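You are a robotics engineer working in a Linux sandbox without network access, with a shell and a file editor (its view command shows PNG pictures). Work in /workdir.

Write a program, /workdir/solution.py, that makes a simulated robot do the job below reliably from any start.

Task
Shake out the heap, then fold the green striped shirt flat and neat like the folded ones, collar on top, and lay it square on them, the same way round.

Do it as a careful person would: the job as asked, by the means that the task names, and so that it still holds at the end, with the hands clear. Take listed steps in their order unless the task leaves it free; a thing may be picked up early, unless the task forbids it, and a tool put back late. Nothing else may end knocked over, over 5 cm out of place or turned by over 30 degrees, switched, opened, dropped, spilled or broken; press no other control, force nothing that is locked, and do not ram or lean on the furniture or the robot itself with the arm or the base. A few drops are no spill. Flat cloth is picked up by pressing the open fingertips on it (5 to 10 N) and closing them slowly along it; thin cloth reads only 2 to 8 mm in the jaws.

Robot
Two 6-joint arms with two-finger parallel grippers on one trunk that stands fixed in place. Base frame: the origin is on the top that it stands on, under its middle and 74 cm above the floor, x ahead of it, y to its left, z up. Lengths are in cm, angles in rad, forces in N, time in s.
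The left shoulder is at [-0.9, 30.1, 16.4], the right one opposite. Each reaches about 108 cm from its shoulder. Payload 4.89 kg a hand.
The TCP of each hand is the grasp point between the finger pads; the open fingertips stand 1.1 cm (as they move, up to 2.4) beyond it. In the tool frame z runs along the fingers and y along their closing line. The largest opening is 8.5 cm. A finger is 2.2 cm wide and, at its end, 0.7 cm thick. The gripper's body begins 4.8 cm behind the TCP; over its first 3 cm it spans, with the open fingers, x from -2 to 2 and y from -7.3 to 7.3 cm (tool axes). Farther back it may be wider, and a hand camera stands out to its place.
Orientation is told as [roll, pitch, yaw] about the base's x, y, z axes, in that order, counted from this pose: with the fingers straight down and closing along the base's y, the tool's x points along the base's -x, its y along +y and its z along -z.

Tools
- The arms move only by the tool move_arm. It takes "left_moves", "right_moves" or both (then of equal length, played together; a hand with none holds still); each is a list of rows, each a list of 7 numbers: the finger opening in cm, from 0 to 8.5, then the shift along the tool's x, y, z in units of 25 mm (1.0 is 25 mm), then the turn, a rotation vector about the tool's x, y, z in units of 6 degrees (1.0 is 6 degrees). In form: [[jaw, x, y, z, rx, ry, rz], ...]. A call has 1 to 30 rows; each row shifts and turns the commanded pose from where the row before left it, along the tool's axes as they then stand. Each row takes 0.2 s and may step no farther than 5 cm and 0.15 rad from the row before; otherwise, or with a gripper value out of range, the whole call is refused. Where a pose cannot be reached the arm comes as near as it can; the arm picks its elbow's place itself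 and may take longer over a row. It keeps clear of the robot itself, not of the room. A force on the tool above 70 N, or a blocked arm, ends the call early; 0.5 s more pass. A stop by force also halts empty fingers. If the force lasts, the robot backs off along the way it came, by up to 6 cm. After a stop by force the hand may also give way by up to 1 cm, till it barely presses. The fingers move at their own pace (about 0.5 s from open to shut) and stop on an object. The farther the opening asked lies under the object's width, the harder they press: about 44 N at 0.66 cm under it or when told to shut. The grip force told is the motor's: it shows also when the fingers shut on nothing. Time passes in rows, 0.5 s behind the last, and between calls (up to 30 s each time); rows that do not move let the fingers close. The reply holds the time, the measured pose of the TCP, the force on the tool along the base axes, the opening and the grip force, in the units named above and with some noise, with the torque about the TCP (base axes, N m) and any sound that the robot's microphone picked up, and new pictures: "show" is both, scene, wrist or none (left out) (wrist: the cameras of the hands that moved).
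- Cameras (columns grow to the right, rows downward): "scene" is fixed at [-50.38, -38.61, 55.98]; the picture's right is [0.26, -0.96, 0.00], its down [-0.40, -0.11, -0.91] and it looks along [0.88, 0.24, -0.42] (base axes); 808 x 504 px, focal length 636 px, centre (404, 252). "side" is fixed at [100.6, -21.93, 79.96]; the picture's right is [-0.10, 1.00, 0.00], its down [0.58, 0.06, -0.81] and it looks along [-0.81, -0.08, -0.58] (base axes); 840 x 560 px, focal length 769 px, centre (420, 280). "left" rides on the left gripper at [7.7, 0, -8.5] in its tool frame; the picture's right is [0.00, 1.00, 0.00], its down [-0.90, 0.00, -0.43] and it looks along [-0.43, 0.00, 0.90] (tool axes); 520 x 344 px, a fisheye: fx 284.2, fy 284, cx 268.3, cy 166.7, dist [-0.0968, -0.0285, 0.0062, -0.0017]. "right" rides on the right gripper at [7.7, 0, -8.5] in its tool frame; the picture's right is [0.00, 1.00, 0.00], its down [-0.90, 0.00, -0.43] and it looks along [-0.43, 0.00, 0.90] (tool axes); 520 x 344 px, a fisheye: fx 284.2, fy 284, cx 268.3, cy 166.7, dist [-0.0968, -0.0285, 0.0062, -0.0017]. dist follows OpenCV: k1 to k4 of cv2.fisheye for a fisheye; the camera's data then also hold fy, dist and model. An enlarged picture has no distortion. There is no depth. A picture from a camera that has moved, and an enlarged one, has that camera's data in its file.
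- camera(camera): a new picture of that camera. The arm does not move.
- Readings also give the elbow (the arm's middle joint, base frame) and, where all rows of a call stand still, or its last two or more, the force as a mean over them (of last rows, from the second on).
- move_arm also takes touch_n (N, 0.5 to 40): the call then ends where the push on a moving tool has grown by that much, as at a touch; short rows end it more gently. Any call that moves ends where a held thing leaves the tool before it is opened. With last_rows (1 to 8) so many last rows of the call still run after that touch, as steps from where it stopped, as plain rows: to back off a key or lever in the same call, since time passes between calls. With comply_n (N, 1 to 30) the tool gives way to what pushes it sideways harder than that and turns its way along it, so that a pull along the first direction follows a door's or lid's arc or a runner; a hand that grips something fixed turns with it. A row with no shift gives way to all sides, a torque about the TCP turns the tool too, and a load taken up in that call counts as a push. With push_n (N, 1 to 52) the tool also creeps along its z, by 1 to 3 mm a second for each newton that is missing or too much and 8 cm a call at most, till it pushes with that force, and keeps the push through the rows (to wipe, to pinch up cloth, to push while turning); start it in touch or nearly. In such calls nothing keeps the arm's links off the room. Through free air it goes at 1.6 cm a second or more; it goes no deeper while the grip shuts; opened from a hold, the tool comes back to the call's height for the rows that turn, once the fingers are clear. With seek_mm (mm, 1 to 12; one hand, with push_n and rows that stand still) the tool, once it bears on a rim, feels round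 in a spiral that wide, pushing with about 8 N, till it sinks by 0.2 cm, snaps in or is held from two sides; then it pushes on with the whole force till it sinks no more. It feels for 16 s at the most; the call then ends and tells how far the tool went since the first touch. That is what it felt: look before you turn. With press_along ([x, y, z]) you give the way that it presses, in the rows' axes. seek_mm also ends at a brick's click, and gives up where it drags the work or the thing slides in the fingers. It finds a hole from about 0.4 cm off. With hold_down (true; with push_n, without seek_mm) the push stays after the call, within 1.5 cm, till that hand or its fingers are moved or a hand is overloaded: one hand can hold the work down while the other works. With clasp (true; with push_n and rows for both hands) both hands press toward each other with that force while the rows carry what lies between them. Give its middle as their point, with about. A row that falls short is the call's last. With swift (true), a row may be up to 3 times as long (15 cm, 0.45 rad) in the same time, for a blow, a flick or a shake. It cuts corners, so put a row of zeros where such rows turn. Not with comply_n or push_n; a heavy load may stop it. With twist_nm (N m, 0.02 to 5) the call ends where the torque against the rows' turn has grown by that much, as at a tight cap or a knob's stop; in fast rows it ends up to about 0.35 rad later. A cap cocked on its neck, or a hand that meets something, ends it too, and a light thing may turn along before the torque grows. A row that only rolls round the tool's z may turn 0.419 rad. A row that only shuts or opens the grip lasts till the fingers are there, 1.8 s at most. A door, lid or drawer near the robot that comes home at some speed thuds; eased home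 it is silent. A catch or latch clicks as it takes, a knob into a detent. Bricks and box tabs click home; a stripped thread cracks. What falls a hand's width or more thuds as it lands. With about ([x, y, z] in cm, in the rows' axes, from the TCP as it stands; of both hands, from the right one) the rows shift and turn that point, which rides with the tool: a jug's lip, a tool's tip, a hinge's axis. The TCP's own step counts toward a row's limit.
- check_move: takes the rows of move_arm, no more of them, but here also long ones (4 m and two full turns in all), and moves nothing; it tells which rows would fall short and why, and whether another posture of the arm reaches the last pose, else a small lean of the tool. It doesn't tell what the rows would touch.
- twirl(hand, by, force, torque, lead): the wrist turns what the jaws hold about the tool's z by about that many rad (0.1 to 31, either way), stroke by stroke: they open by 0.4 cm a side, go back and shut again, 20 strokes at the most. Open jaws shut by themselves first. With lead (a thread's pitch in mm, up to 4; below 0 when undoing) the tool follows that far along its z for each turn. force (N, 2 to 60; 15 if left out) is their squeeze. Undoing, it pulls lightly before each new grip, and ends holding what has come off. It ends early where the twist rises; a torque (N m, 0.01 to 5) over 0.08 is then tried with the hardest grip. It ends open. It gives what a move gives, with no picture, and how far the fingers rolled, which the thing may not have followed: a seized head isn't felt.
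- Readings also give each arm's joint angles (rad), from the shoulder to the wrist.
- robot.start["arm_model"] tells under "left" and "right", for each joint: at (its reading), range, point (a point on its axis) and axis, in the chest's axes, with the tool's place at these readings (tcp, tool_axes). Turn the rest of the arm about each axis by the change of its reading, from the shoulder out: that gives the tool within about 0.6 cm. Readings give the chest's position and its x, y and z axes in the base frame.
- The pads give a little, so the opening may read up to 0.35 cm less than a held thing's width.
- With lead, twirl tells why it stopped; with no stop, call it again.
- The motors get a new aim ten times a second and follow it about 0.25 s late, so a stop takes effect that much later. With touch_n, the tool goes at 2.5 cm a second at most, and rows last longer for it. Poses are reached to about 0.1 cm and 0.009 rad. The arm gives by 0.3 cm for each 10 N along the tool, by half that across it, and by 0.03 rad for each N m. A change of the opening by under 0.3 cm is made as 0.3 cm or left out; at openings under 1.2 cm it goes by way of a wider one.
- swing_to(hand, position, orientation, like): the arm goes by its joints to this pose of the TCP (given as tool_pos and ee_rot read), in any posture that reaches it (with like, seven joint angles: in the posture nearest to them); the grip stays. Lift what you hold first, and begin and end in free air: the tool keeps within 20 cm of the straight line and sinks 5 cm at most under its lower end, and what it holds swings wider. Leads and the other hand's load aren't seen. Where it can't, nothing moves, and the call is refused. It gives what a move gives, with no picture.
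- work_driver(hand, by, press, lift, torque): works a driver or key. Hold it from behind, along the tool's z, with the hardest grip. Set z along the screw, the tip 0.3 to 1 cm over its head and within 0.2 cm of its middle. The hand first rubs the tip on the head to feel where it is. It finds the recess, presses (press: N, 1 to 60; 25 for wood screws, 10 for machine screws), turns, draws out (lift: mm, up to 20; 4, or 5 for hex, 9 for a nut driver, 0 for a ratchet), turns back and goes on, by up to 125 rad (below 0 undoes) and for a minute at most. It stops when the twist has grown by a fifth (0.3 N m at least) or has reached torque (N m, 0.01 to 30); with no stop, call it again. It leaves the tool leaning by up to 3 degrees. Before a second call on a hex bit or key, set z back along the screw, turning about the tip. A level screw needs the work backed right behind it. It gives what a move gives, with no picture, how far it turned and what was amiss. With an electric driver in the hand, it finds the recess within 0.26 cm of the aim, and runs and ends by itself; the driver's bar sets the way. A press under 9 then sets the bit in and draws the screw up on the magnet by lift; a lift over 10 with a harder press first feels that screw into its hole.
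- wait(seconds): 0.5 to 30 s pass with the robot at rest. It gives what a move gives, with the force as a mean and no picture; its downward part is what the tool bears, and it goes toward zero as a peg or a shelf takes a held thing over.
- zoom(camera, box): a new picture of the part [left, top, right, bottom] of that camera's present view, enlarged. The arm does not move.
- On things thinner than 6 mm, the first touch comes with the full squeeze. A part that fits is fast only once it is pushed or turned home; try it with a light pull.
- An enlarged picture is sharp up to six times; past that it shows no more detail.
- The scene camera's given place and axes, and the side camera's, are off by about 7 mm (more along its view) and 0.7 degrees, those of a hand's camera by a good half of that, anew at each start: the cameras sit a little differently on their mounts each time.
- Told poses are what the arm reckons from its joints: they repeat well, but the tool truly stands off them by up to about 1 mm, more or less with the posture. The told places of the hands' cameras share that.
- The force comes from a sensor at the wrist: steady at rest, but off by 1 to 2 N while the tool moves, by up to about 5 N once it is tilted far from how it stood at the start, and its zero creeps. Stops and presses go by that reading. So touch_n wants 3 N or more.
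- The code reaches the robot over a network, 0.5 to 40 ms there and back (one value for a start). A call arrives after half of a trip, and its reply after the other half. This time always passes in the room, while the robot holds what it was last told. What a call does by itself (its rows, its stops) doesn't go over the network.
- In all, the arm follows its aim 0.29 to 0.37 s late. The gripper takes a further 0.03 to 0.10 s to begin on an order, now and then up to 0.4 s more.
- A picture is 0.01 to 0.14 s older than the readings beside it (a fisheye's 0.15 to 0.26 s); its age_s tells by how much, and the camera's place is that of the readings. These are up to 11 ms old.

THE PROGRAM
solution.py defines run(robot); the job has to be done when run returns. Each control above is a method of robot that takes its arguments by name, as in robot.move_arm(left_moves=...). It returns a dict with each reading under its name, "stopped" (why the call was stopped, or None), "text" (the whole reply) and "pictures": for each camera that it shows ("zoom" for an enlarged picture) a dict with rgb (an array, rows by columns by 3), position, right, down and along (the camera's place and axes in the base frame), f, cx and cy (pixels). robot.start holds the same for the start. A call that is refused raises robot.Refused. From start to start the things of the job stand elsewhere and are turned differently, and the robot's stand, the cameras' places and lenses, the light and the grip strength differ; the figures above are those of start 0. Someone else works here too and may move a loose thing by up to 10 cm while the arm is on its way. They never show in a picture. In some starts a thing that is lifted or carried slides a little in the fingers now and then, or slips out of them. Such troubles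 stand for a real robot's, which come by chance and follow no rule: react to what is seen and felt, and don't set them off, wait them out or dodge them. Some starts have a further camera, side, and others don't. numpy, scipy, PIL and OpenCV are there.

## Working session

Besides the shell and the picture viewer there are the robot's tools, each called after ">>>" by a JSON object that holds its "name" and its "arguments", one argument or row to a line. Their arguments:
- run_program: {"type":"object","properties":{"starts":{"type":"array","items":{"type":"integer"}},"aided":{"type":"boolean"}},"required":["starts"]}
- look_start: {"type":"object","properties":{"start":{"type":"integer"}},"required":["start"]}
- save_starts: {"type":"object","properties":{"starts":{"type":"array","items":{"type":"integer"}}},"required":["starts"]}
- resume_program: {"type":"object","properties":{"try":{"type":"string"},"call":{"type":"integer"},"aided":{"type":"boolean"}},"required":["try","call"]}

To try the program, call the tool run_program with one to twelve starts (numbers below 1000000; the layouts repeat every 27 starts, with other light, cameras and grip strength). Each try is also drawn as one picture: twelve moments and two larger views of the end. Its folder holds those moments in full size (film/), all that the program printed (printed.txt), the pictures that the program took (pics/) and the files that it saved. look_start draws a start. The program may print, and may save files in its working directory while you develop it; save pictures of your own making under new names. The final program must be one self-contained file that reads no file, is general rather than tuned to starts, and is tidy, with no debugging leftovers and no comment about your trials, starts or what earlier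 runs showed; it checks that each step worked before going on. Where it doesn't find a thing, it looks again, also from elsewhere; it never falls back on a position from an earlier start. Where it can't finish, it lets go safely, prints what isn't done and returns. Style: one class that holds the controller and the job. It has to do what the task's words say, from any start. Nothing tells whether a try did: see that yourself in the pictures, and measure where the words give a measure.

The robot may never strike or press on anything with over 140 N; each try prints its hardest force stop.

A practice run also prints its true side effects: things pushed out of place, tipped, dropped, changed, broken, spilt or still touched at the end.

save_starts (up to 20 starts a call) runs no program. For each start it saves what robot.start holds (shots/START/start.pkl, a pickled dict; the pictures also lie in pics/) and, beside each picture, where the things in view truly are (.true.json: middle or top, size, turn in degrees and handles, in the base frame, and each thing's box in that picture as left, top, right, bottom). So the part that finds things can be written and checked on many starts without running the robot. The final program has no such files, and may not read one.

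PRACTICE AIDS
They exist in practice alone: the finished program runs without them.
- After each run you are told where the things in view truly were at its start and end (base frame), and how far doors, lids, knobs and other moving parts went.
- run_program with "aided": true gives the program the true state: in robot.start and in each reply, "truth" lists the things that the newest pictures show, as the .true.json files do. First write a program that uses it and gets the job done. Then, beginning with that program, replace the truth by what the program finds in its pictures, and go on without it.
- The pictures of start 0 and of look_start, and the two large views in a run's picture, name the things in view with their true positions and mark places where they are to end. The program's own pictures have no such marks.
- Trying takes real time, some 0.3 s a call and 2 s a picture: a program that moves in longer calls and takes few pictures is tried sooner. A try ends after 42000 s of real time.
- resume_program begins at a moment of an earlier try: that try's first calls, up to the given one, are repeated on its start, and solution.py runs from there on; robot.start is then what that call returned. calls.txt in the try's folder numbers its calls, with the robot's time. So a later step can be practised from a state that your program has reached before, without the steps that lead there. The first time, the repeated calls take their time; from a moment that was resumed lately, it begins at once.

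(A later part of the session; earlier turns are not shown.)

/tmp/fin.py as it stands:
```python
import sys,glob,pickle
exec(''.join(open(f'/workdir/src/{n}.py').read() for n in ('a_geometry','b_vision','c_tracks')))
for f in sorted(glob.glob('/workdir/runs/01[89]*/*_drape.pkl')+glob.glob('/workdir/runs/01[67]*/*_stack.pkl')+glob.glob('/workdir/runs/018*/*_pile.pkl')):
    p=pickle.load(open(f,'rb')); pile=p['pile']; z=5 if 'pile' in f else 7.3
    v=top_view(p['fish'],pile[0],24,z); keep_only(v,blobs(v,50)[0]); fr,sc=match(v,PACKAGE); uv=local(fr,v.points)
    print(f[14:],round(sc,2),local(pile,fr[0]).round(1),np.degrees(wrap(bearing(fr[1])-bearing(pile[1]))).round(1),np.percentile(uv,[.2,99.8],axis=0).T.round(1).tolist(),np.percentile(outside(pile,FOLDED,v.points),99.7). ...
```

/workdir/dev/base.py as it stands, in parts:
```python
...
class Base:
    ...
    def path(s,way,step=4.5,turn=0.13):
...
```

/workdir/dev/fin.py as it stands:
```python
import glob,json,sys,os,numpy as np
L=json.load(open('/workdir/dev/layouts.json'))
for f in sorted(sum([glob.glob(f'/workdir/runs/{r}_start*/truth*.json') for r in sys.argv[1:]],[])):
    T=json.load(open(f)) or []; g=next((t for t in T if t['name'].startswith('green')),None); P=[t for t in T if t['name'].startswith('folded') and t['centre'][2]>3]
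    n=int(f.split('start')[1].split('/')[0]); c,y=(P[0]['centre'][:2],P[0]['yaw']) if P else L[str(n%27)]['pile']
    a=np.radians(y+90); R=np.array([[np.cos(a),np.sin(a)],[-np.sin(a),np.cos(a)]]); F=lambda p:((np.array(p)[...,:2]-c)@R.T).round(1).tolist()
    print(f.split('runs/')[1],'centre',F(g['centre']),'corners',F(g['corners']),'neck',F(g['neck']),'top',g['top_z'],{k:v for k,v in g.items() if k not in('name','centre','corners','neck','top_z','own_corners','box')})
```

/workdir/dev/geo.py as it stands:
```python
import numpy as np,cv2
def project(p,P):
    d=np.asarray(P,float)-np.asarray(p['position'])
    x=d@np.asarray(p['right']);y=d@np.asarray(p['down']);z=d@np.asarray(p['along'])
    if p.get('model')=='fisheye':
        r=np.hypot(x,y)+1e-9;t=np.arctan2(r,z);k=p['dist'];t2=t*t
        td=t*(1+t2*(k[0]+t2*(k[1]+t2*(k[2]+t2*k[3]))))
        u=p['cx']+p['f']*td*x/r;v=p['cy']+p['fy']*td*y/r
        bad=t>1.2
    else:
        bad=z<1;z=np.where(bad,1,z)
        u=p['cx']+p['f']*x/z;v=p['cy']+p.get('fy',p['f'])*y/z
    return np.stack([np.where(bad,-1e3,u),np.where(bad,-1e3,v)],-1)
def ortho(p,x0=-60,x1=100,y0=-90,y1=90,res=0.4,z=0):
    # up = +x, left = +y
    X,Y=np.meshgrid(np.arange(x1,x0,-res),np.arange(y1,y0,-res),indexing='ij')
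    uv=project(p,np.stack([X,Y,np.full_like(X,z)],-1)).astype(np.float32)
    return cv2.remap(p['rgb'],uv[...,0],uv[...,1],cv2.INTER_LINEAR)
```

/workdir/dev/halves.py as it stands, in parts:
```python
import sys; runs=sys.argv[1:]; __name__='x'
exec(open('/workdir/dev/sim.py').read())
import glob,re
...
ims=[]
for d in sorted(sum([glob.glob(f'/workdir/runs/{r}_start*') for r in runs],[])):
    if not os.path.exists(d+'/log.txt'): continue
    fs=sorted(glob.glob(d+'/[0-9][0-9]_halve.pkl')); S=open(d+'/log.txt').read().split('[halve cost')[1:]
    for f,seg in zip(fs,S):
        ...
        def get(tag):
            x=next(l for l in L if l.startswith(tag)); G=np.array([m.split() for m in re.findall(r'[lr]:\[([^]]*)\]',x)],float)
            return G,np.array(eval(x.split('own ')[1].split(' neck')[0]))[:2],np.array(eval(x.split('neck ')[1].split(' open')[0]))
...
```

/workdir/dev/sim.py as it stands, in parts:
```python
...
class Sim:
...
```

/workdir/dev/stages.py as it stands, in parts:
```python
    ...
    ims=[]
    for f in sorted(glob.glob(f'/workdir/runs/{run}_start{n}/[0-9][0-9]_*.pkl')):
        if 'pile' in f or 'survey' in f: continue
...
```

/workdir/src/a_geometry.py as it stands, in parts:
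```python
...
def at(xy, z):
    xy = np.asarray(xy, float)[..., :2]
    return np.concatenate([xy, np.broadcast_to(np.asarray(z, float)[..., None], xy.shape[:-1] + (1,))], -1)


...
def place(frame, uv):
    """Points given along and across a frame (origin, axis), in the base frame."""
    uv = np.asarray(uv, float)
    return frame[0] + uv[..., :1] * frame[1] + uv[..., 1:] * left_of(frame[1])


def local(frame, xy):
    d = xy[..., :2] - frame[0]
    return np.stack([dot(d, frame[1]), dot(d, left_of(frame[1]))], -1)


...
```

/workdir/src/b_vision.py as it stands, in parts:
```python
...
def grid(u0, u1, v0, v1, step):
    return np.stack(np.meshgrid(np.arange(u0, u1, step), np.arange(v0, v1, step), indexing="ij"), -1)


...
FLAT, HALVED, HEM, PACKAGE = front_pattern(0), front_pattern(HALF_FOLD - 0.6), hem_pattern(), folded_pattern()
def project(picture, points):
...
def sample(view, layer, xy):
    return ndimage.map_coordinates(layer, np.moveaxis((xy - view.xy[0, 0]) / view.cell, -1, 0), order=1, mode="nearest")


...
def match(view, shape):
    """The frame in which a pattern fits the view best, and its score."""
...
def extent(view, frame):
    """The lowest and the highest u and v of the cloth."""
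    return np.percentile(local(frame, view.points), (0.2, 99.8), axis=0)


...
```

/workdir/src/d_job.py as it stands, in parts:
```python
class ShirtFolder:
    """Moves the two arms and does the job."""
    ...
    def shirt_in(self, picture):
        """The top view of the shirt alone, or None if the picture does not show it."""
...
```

View /workdir/start0/pics/000_scene.png

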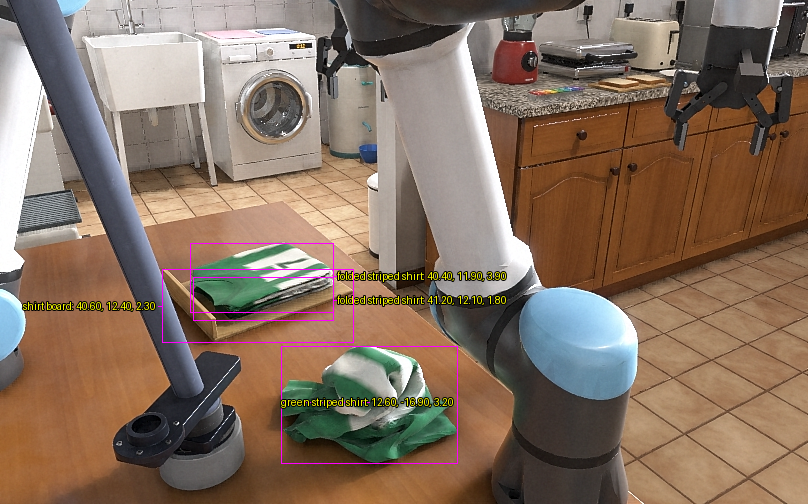

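View /tmp/a.jpg

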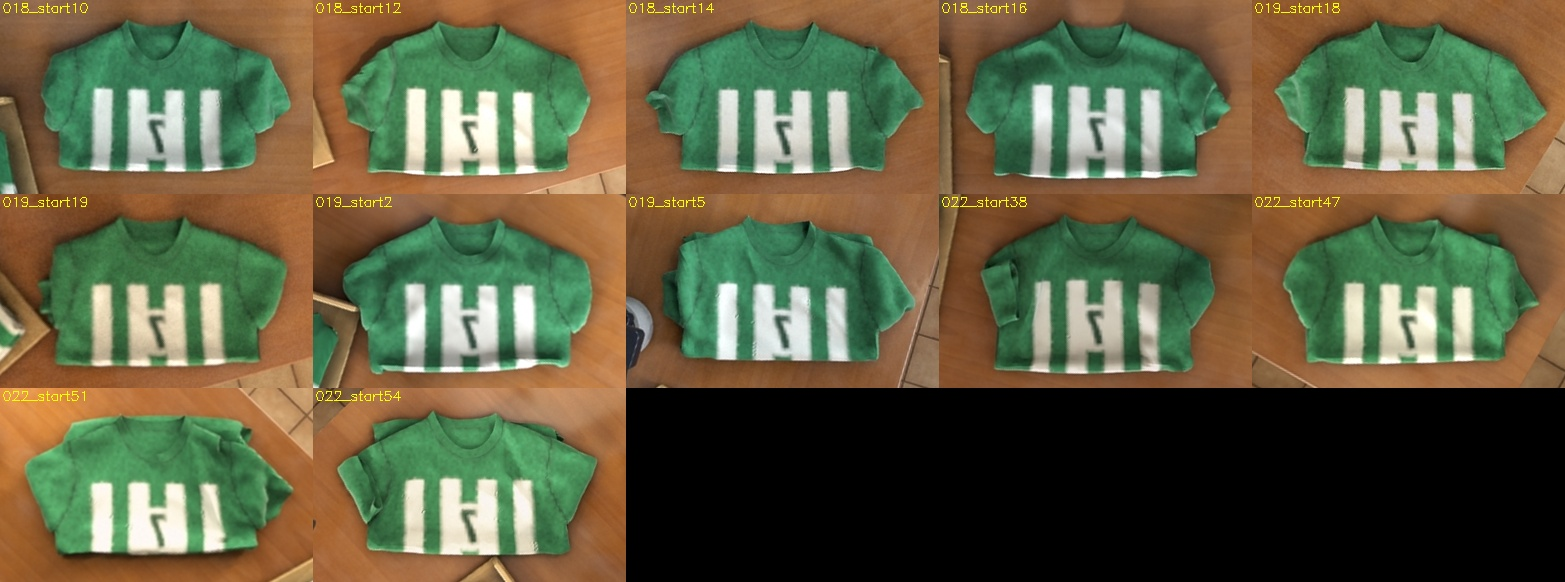

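```bash
cd /workdir; python dev/ends.py 022 54,47,51,019_5,019_18 /tmp/b.jpg; python dev/fin.py 018 019 022
```

```text
022_start47/truth07.json centre [-0.9, -0.8] corners [[9.0, -9.9], [9.7, 7.9], [-10.3, 8.1], [-11.1, -9.6]] neck [11.0, -0.6] top 9.5 {'lies_open': 0.29}
022_start51/truth09.json centre [-1.5, 1.4] corners [[9.9, -7.2], [10.0, 9.6], [-10.9, 10.1], [-10.5, -6.2]] neck [8.9, -0.2] top 9.6 {'lies_open': 0.27}
022_start54/truth07.json centre [-1.0, -0.3] corners [[10.3, -8.6], [9.5, 7.8], [-11.0, 6.2], [-11.3, -9.1]] neck [9.9, -1.6] top 9.5 {'lies_open': 0.26}
```

View /tmp/b.jpg

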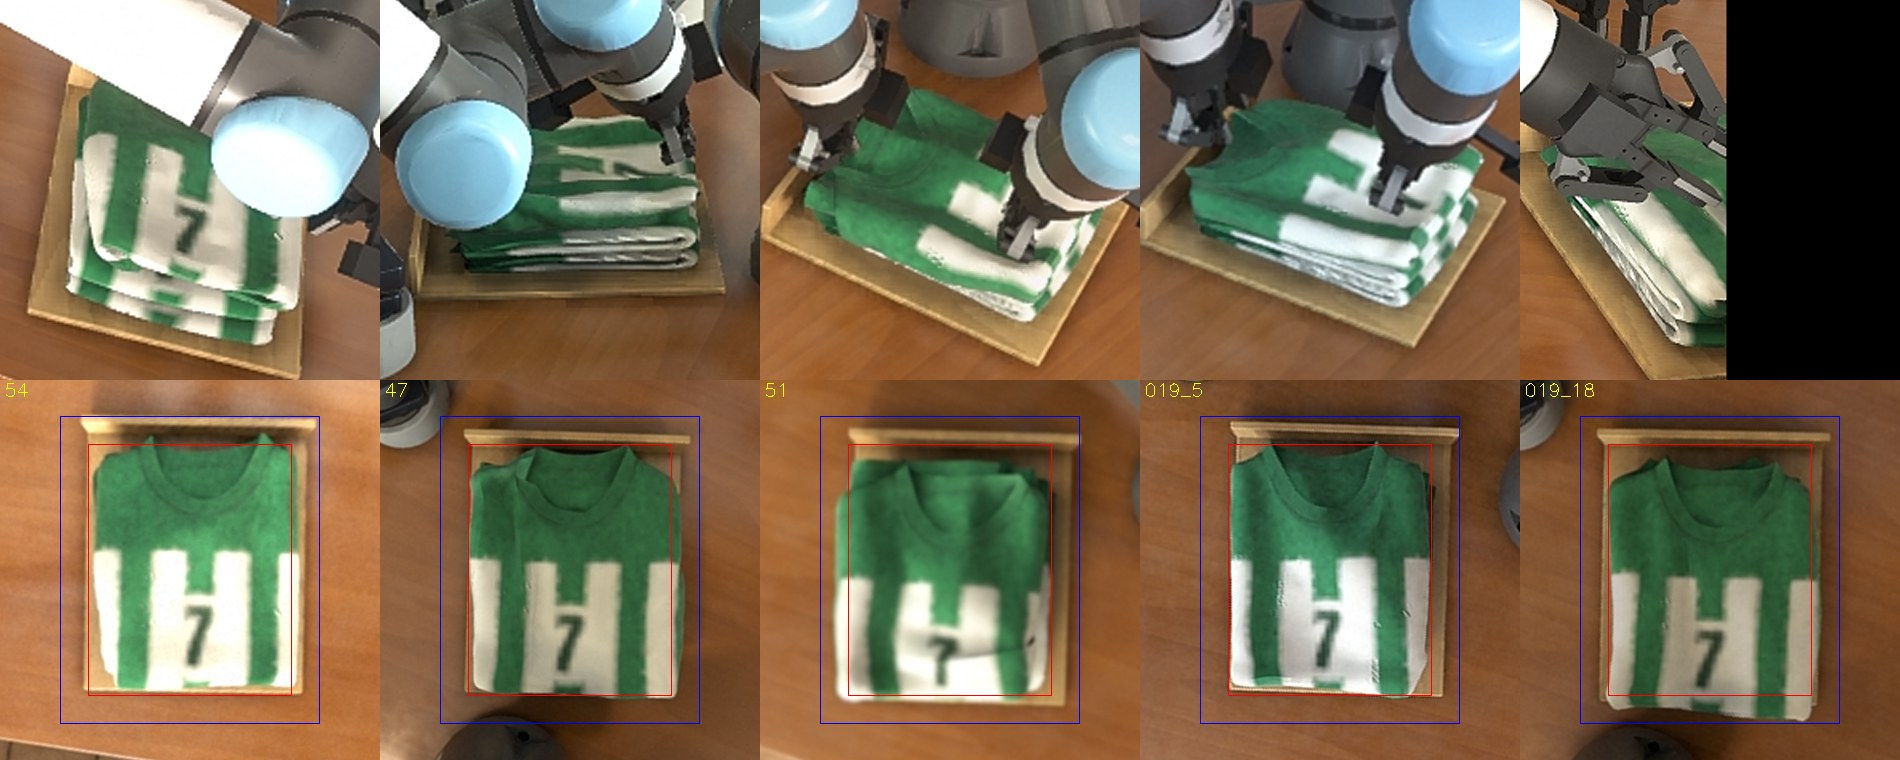

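```bash
cd /workdir; cat > dev/halves2.py <<'EOF'
import sys; runs=sys.argv[1:]; __name__='x'
exec(open('/workdir/dev/sim.py').read())
import glob,re
np.set_printoptions(suppress=True,precision=1)
ims=[]
for d in sorted(sum([glob.glob(f'/workdir/runs/{r}_start*') for r in runs],[])):
    if not os.path.exists(d+'/log.txt'): continue
    al=sorted(glob.glob(d+'/[0-9][0-9]_*.pkl')); fs=[f for f in al if f.endswith('halve.pkl')]; S=open(d+'/log.txt').read().split('[halve cost')[1:]
    for f,seg in zip(fs,S):
        L=seg.split('\n'); s=ShirtFolder(Sim(0))
        p=pickle.load(open(f,'rb')); s.table,s.pile=p['table'],p['pile']; v=s.shirt_in(p['fish']); fr,sc=match(v,HALVED)
        p0=pickle.load(open(al[al.index(f)-1],'rb')); v0=s.shirt_in(p0['fish']); f0,sc0=match(v0,FLAT)
        def get(tag):
            x=next(l for l in L if l.startswith(tag)); G=np.array([m.split() for m in re.findall(r'[lr]:\[([^]]*)\]',x)],float)
            return G,np.array(eval(x.split('own ')[1].split(' neck')[0])),np.array(eval(x.split('neck ')[1].split(' open')[0])),x
        try: G,H,N,x=get('[shut'); Gh,Hh,Nh,_=get('[hang'); _,E,_,_=get('[look')
        except Exception as e: continue
        u=np.arange(0,45,.1); prof=np.mean([sample(v0,1.*v0.white,place(f0,np.c_[u,0*u+w])) for w in (-8.9,-3,3,8.9)],0); w=u[prof>.5]
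        print(os.path.basename(d),f'flat {sc0:.2f}',extent(v0,f0)[:,0],'stripes',w[[0,-1]],'grips',local(f0,G)[:,0],'true hem',local(f0,H[:2])[:,0],'neck %.1f'%local(f0,N)[0],'-> fold %.1f'%extent(v,fr)[0,0],'hem',local(fr,E[:2])[:,0],'hemz',Hh[:2,2],*re.findall(r'F=\[[^]]*\]',x))
        uv=grid(-3,48,-25,25,.16)[::-1]; x,y=project(p0,at(place(f0,uv),.5)); im=cv2.remap(p0['rgb'],x.astype('f'),y.astype('f'),2); cv2.putText(im,os.path.basename(d),(2,12),0,.45,(255,255,0)); ims.append(im)
ims+=[0*ims[0]]*(-len(ims)%5); cv2.imwrite('/tmp/a.jpg',np.vstack([np.hstack(ims[i:i+5]) for i in range(0,len(ims),5)])[...,::-1])
EOF
python dev/halves2.py 018 019 022
```

```text
018_start10 flat 0.92 [ 0.2 42.9] stripes [ 3.7 33.4] grips [20.5 20.4] true hem [1.4 1.8] neck 41.4 -> fold 20.5 hem [39.5 38.2] hemz [7.6 7.4] F=[ 1 -2  5] F=[-2  1  6]
018_start12 flat 0.89 [ 0.4 42.6] stripes [ 3.7 33.1] grips [20.2 20.1] true hem [1.2 2.9] neck 41.7 -> fold 19.9 hem [37.6 37.6] hemz [7.8 8.7] F=[ 2 -1  5] F=[-2  0  6]
018_start14 flat 0.93 [ 0.1 42.9] stripes [ 3.6 33.5] grips [20.5 20.5] true hem [1.4 1.7] neck 40.9 -> fold 20.4 hem [39.3 37.2] hemz [8.  8.1] F=[0 0 6] F=[ 1 -1  6]
018_start16 flat 0.88 [ 0.3 42.3] stripes [ 4.  33.3] grips [19.9 19.9] true hem [2.6 2.6] neck 41.7 -> fold 19.5 hem [36.6 36.2] hemz [8.8 8.9] F=[ 0 -2  6] F=[2 0 4]
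019_start18 flat 0.90 [-0.1 42.8] stripes [ 3.6 33.1] grips [21.1 21.1] true hem [1.3 2.5] neck 41.5 -> fold 20.8 hem [38.9 39.2] hemz [6.9 8. ] F=[ 0 -1  6] F=[-1  1  6]
019_start19 flat 0.89 [ 0.7 42.4] stripes [ 3.4 33.6] grips [20.8 20.7] true hem [1.7 2. ] neck 41.0 -> fold 20.5 hem [40.6 38.2] hemz [8.  7.8] F=[1 0 4] F=[-2  1  6]
019_start2 flat 0.91 [ 0.6 42.7] stripes [ 3.5 32.9] grips [21.2 21.1] true hem [2.7 4.3] neck 42.3 -> fold 19.7 hem [33.4 32.8] hemz [8.4 9.6] F=[0 1 5] F=[2 1 5]
019_start5 flat 0.89 [ 0.6 42.3] stripes [ 4.1 33. ] grips [20.7 20.7] true hem [1.4 1.9] neck 40.6 -> fold 21.4 hem [40.7 41.1] hemz [6.1 6.6] F=[ 0 -1  4] F=[-1  0 10]
022_start38 flat 0.88 [ 0.3 41.8] stripes [ 3.5 33.2] grips [20.1 20.2] true hem [2.3 3.8] neck 41.5 -> fold 19.4 hem [30.2 33.1] hemz [9.4 9.3] F=[2 0 6] F=[1 1 4]
022_start47 flat 0.89 [ 0.4 42.4] stripes [ 4.  33.1] grips [20.7 20.8] true hem [1.1 1.9] neck 40.9 -> fold 20.8 hem [42.  39.5] hemz [6.6 8.2] F=[1 0 3] F=[1 0 2]
022_start51 flat 0.91 [ 0.5 42.9] stripes [ 3.7 33.5] grips [21.3 21.3] true hem [0.7 1.4] neck 40.5 -> fold 21.8 hem [40.3 38.6] hemz [6.7 6.8] F=[-1  0  5] F=[2 2 6]
022_start54 flat 0.91 [ 0.4 42.3] stripes [ 3.6 33.3] grips [20.6 20.7] true hem [1.3 0.9] neck 40.0 -> fold 21.4 hem [40.3 42.6] hemz [6.7 6.5] F=[0 2 8] F=[1 1 4]
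```

View /tmp/a.jpg

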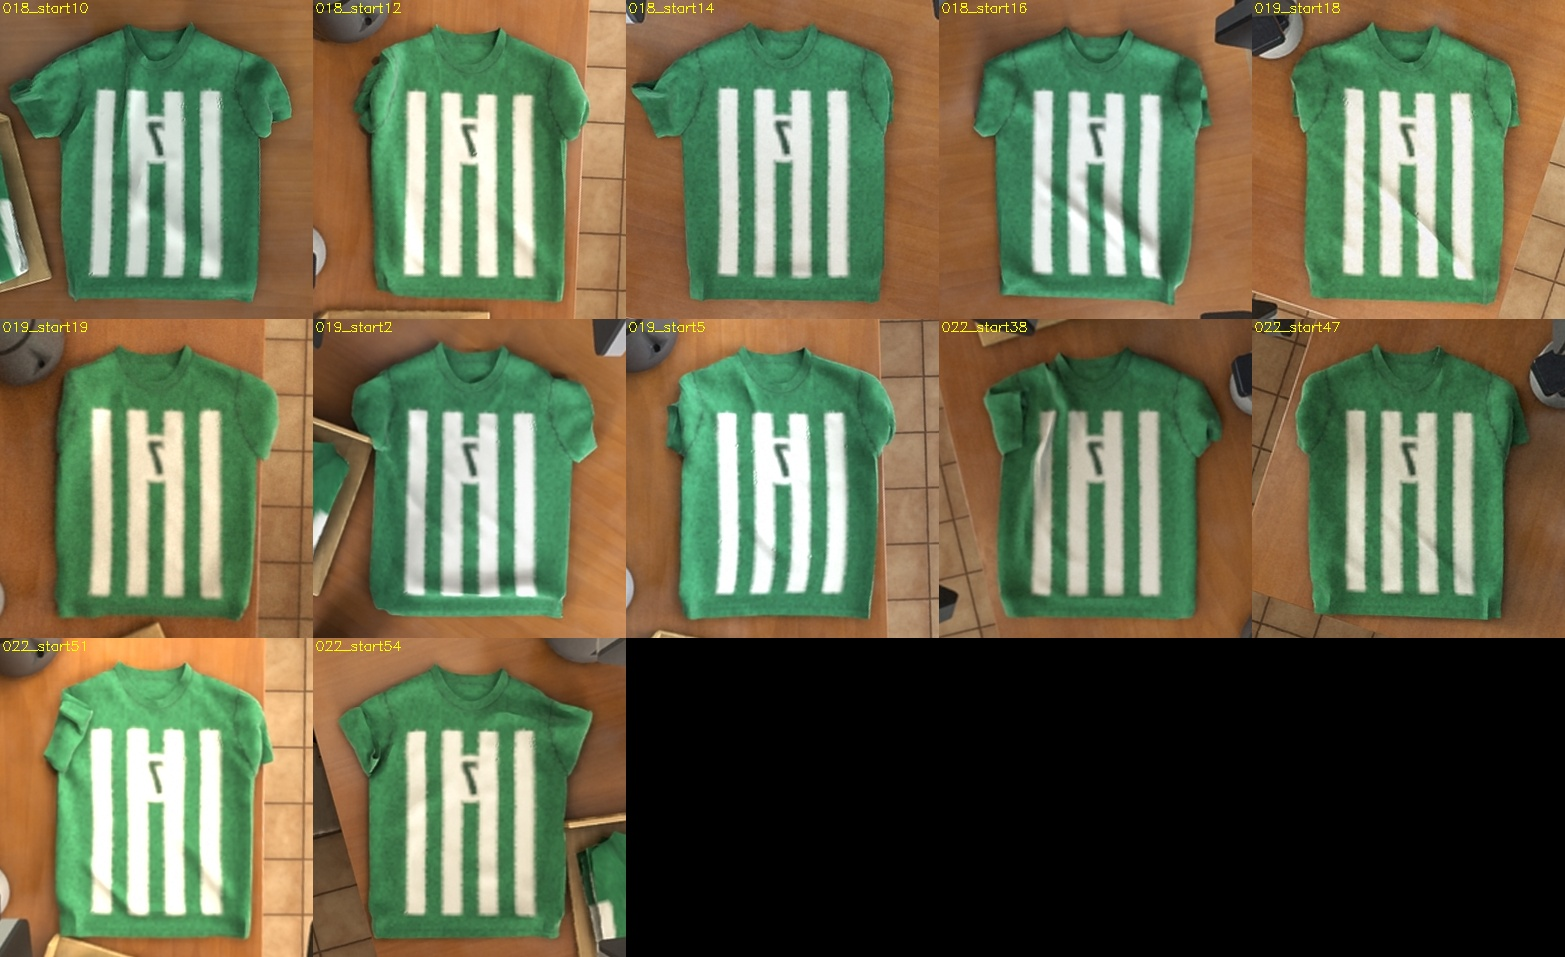

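```bash
cd /workdir; cat dev/offs.py; cat dev/sim.py; cat dev/fin.py; cat runs/022_start47/truth07.json | head -c 2500; echo; cat runs/022_start47/printed.txt | head -20; cat runs/022_start47/pics/002_left.json
```

```text
import glob,re,sys,json,numpy as np,os
L=json.load(open('/workdir/dev/layouts.json'))
for d in sorted(sum([glob.glob(f'/workdir/runs/{r}_start*') for r in sys.argv[1:]],[])):
    if not os.path.exists(d+'/log.txt'): continue
    T=open(d+'/log.txt').read().split('\n'); n=int(d.split('start')[1])%27; pile=None
    for l in T:
        m=re.match(r'\[pile \[\s*(\S+)\s+(\S+?)\s*\] (\S+)\]',l)
        if m: pile=np.array(m.groups(),float)
        if l.startswith('[drape cost'): c=l.split('] t=')[0]
        if l.startswith('[seen halved'): u=l.split(' u ')[1].split(']')[0]
        if l.startswith('[inspect') and 'neck' in l:
            k=np.array(eval(l.split('neck ')[1].split(' open')[0]))[:2]; a=np.radians(pile[2]); R=np.array([[np.cos(a),np.sin(a)],[-np.sin(a),np.cos(a)]])
            t=L[str(n)]['pile']; tp=R@(np.array(t[0])-pile[:2]) if t else None
            print(os.path.basename(d),l.split('] t=')[0],'neck',(R@(k-pile[:2])).round(1),'true pile',None if tp is None else tp.round(1),u,c)
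import sys,os,pickle,json,time,traceback; sys.path.insert(0,'/workdir/dev')
from kin import audit
exec(''.join(open(f'/workdir/src/{n}.py').read() for n in ('a_geometry','b_vision','c_tracks','d_job'))+(open(os.environ['TAIL']).read() if 'TAIL' in os.environ else ''))
LAY=json.load(open('/workdir/dev/layouts.json'))
vv,uu=np.mgrid[:344,:520]; x,y=(uu-268.3)/284.2,(vv-166.7)/284.; rd=np.hypot(x,y)+1e-9; th=rd.copy(); K=[-0.0968,-0.0285,0.0062,-0.0017]
for _ in range(30): th=np.clip(th+rd-th*np.polyval([*K[::-1],1],th**2),0,1.3)
RAY=np.stack([np.sin(th)*x/rd,np.sin(th)*y/rd,np.cos(th)],-1)
GREEN,WHITE=(50,140,80),(225,225,220)
def body(u,v):
    v=np.abs(v); top=np.where(v<5,41+.35*v,42.8-.38*(v-5))
    return (u>0)&(u<top)&((v<16.1)|(u>26)&(v<25-.55*np.abs(u-31)))
class Sim:
    class Refused(Exception): pass
    def __init__(s,n):
        s.start=pickle.load(open(f'/workdir/shots/{n%27}/start.pkl','rb')); s.st=dict(s.start); s.n=0; L=LAY[str(n%27)]; s.rng=np.random.default_rng(n)
        s.table=((np.array(L['table'][0]),np.array(L['table'][1])),np.array(L['table'][2])); s.pile=tuple(map(np.array,L['seen_pile']))
        C=np.array(L['heap']['own_corners'])[:,:2]; s.kind='heap'; s.fr=(C[2:].mean(0),unit(C[2]-C[3])); s.face=1 if (n//27)%2 else -1; s.tucked=set(); s.grip={}; s.log=[]; s.trail=[]; s.worst=(9,)
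        s.shapes=[]; s.wall=np.array(L['wall'])
    def reply(s,**k): return {**s.st,'stopped':None,'text':'',**k}
    def tip(s,h):
        R=Rotation.from_euler('xyz',s.st[h+'_ee_rot']).as_matrix()@TOOL_DOWN; return np.array(s.st[h+'_tool_pos'])+2.4*R[:,2],R
    def move_arm(s,left_moves=None,right_moves=None,swift=False,push_n=0,**kw):
        s.n+=1; T={}; n=len(left_moves or right_moves); assert 0<n<=30; rel=False
        for h,rows in zip(HANDS,(left_moves,right_moves)):
            p=np.array(s.st[h+'_tool_pos'],float);R=s.tip(h)[1];P=[];Q=[]
            for r in rows or [[0,0,0,0,0,0,0]]*n:
                r=np.array(r,float);k=3 if swift else 1
                assert np.linalg.norm(r[1:4])*2.5<=5*k and np.linalg.norm(r[4:])*np.radians(6)<=.15*k and 0<=r[0]<=8.5,r
                p=p+R@r[1:4]*2.5;R=R@Rotation.from_rotvec(r[4:]*np.radians(6)).as_matrix();P.append(p);Q.append(R)
            T[h]=(np.array(P),np.array(Q))
            if rows:
                if h in s.grip and r[0]>0: rel=True; s.grip[h]=(s.grip[h],s.tip(h)[0][:2])
                s.st[h+'_tool_pos']=p.tolist(); s.st[h+'_ee_rot']=Rotation.from_matrix(R@TOOL_DOWN).as_euler('xyz').tolist(); s.st[h+'_joint angles']=np.insert(inverse(h,p,R)[0],2,0).tolist()
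                s.st[h+'_width']=float(r[0]) or .6; s.st[h+'_contact_force']=[0,0,push_n]
                if r[0]==0 and h not in s.grip: s.grip[h]=local(s.fr,s.tip(h)[0])*(1,s.face); s.trail=[]
        s.trail+=list(np.mean([(T[h][0]+2.4*T[h][1][:,:,2]) for h in s.grip],0)) if s.grip and not rel else []
        if rel: s.release()
        g=audit(*T['left'],*T['right']); k=min(g,key=lambda k:g[k].min()); s.worst=min(s.worst,(round(float(g[k].min()),1),s.n,str(k)))
        s.st['time_s']+=.2*n+.5
        return s.reply()
    def release(s):
        G,E=map(np.array,zip(*s.grip.values())); s.grip={}
        if len(G)==1: s.log.append(f'drag {(E[0]-place(s.fr,G[0]*(1,s.face))).round()}'); s.fr=(s.fr[0]+E[0]-place(s.fr,G[0]*(1,s.face)),s.fr[1]); return
        d=unit(s.trail[-1][:2]-s.trail[-5][:2]); b=unit(E[0]-E[1]); a=left_of(b)*np.sign(left_of(b)@d)
        if s.kind=='heap': s.face=s.face*np.sign(left_of(a)@b)*np.sign(G[0,0]-G[1,0]); s.fr=(E.mean(0)-24*a,a); s.kind='half'
        elif G[:,0].max()<5: s.face=np.sign(G[0,1]-G[1,1])*np.sign(left_of(-a)@b); s.fr=(E.mean(0)+a*G[0,0],-a); s.kind='flat'; s.tucked=set()
        elif s.kind=='flat': s.face=np.sign(G[0,1]-G[1,1])*np.sign(left_of(-a)@b); s.fr=(E.mean(0)+a*(G[0,0]+1.2),-a); s.kind='halved'
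        else:
            ax=b*np.sign(G[0,0]-G[1,0]); sd=np.sign(G[0,1]); s.face=sd*np.sign(left_of(ax)@a); s.fr=(E.mean(0)-G[:,0].mean()*ax-6.5*a,ax); s.kind='pack'; s.tucked={1,-1}
            s.log.append(f'pack {local(s.pile,place(s.fr,(31.6,0))).round(1)} face {s.face:.0f} side {sd:.0f}'); return
        s.log.append(f"{s.kind}{'+' if s.face>0 else '-'} {place(s.fr,({'flat':21,'halved':31.6}.get(s.kind,13),0)).round().astype(int)} {np.degrees(bearing(s.fr[1])):.0f}"); s.shapes.append((s.kind,s.fr))
    def draw(s,hit):
        xy=hit(0); img=np.where((outside(*s.table,xy)<0)[...,None],(170,105,60),(190,150,108)).astype(np.uint8)
        img[((xy-s.table[0][0])@s.wall>s.table[1].min())]=(215,215,210)
        def put(m,u,v,face=1): img[m]=GREEN; img[m&(front_print(u,v)>0)&(face>0)]=WHITE
        img[outside(s.pile,BOARD,hit(1))<0]=(190,150,90)
        u,v=np.moveaxis(local(s.pile,hit(5)),-1,0); u=u+32.4; put(body(u,v)&(u>21.2)&(np.abs(v)<9),u,v)
        u,v=np.moveaxis(local(s.fr,hit(7.5 if s.kind=='pack' else .5)),-1,0)
        if s.kind=='heap': put((np.hypot(u/10.3,v/7.5)<1)&(np.abs(u)+.9*np.abs(v)<10.3),u*.7+v+20,v*.7-u)
        else:
            m=body(u,v)
            for t in s.tucked: m&=t*v<9.3
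            put(m&{'half':u<28,'halved':u>20.4,'pack':u>20.2,'flat':True}[s.kind],u,v,s.face)
        return img
    def camera(s,camera):
        if camera not in HANDS: return s.reply()
        p,R=s.tip(camera); p=p-2.4*R[:,2]; e=p+R@CAMERA; A=np.array([R@a for a in ([0,1,0],unit(vec(-.9,0,-.43)),unit(vec(-.43,0,.9)))]); d=RAY@A; dz=np.minimum(d[...,2:],-.02)
        img=s.draw(lambda z:e[:2]+d[...,:2]*(z-e[2])/dz); s.st['time_s']+=.05
        return s.reply(pictures={camera:dict(rgb=img,position=e,right=A[0],down=A[1],along=A[2],f=284.2,fy=284.,cx=268.3,cy=166.7,dist=K,model='fisheye')})
    def wait(s,seconds): return s.reply()
    def zoom(s,camera,box): return s.reply(pictures={'zoom':s.start['pictures']['scene']})
def one(n):
    m=Sim(n); t0=time.time(); d=f'/tmp/mock_start{n}'; os.makedirs(d,exist_ok=True); os.chdir(d); os.system('rm -f log.txt')
    try: run(m)
    except Exception: m.log.append(traceback.format_exc()[-int(os.environ.get('TB',70)):])
    xy=grid(-30,90,-75,75,.75)[::-1,::-1]; im=m.draw(lambda z:xy)[...,::-1].copy(); P=lambda q:np.stack([(75-q[...,1])/.75,(90-q[...,0])/.75],-1).astype(np.int32)
    for c in ((6,42),(6,-42),(0,0)): cv2.circle(im,tuple(map(int,P(vec(*c)))),10,(60,60,60),-1)
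    for k,fr in m.shapes: cv2.polylines(im,[P(place(fr,[(0,-16),(0,16),(26,16),(27,24),(27,-24),(26,-16)] if k=='half' else [(20.4*(k=='halved'),-16),(20.4*(k=='halved'),16),(26,16),(31,25),(43,5),(43,-5),(31,-25),(26,-16)]))],True,{'half':(255,0,0),'flat':(0,0,255),'halved':(0,255,255)}[k],1)
    cv2.putText(im,str(n),(3,14),0,.5,(0,0,0),1)
    return f"{n} t={m.st['time_s']:.0f} cpu={time.time()-t0:.0f} {m.worst if m.worst[0]<-.3 else ''} "+' | '.join(m.log),im
if __name__=='__main__':
    import multiprocessing as mp; cv2.setNumThreads(1); ims=[]
    for t,im in mp.Pool(2,maxtasksperchild=1).imap(one,[int(n) for n in sys.argv[1:]]): print(t,flush=True); ims.append(im)
    ims+=[0*ims[0]]*(-len(ims)%9); cv2.imwrite('/workdir/dev/m1.jpg',np.vstack([np.hstack(ims[i:i+9]) for i in range(0,len(ims),9)]))
import glob,json,sys,os,numpy as np
L=json.load(open('/workdir/dev/layouts.json'))
for f in sorted(sum([glob.glob(f'/workdir/runs/{r}_start*/truth*.json') for r in sys.argv[1:]],[])):
    T=json.load(open(f)) or []; g=next((t for t in T if t['name'].startswith('green')),None); P=[t for t in T if t['name'].startswith('folded') and t['centre'][2]>3]
    n=int(f.split('start')[1].split('/')[0]); c,y=(P[0]['centre'][:2],P[0]['yaw']) if P else L[str(n%27)]['pile']
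    a=np.radians(y+90); R=np.array([[np.cos(a),np.sin(a)],[-np.sin(a),np.cos(a)]]); F=lambda p:((np.array(p)[...,:2]-c)@R.T).round(1).tolist()
    print(f.split('runs/')[1],'centre',F(g['centre']),'corners',F(g['corners']),'neck',F(g['neck']),'top',g['top_z'],{k:v for k,v in g.items() if k not in('name','centre','corners','neck','top_z','own_corners','box')})
[{"name": "green striped shirt", "centre": [-9.7, 24.6, 6.4], "corners": [[-21.9, 19.1, 4.7], [-5.8, 11.5, 7.0], [2.2, 29.8, 7.8], [-13.8, 37.5, 6.8]], "top_z": 9.5, "own_corners": [[-9.0, 12.8, 5.1], [-12.3, 18.2, 5.1], [-10.2, 24.5, 6.1], [-9.6, 21.4, 6.1]], "lies_open": 0.29, "neck": [-14.1, 13.6, 5.2]}, {"name": "folded striped shirt", "centre": [-9.3, 23.5, 3.9], "size": [18.9, 22.9, 2.1], "yaw": 157.0, "tilt": 0, "foot_top_z": [2.9, 5.0]}, {"name": "folded striped shirt", "centre": [-9.6, 24.2, 1.8], "size": [18.9, 22.9, 2.1], "yaw": 154.0, "tilt": 0, "foot_top_z": [0.8, 2.9]}, {"name": "shirt board", "centre": [-9.9, 23.5, 2.3], "size": [22.0, 26.6, 4.5], "yaw": 156.0, "tilt": 0, "foot_top_z": [0.0, 4.5]}]
The shirt lies folded on the pile.
{"position": [36.71, 22.01, 62.92], "right": [-0.0034, 1.0, -0.0002], "down": [1.0, 0.0034, 0.0076], "along": [0.0076, -0.0002, -1.0], "f": 284.2, "cx": 268.3, "cy": 166.7, "fy": 284.0, "dist": [-0.0968, -0.0285, 0.0062, -0.0017], "model": "fisheye", "age_s": 0.178}
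```

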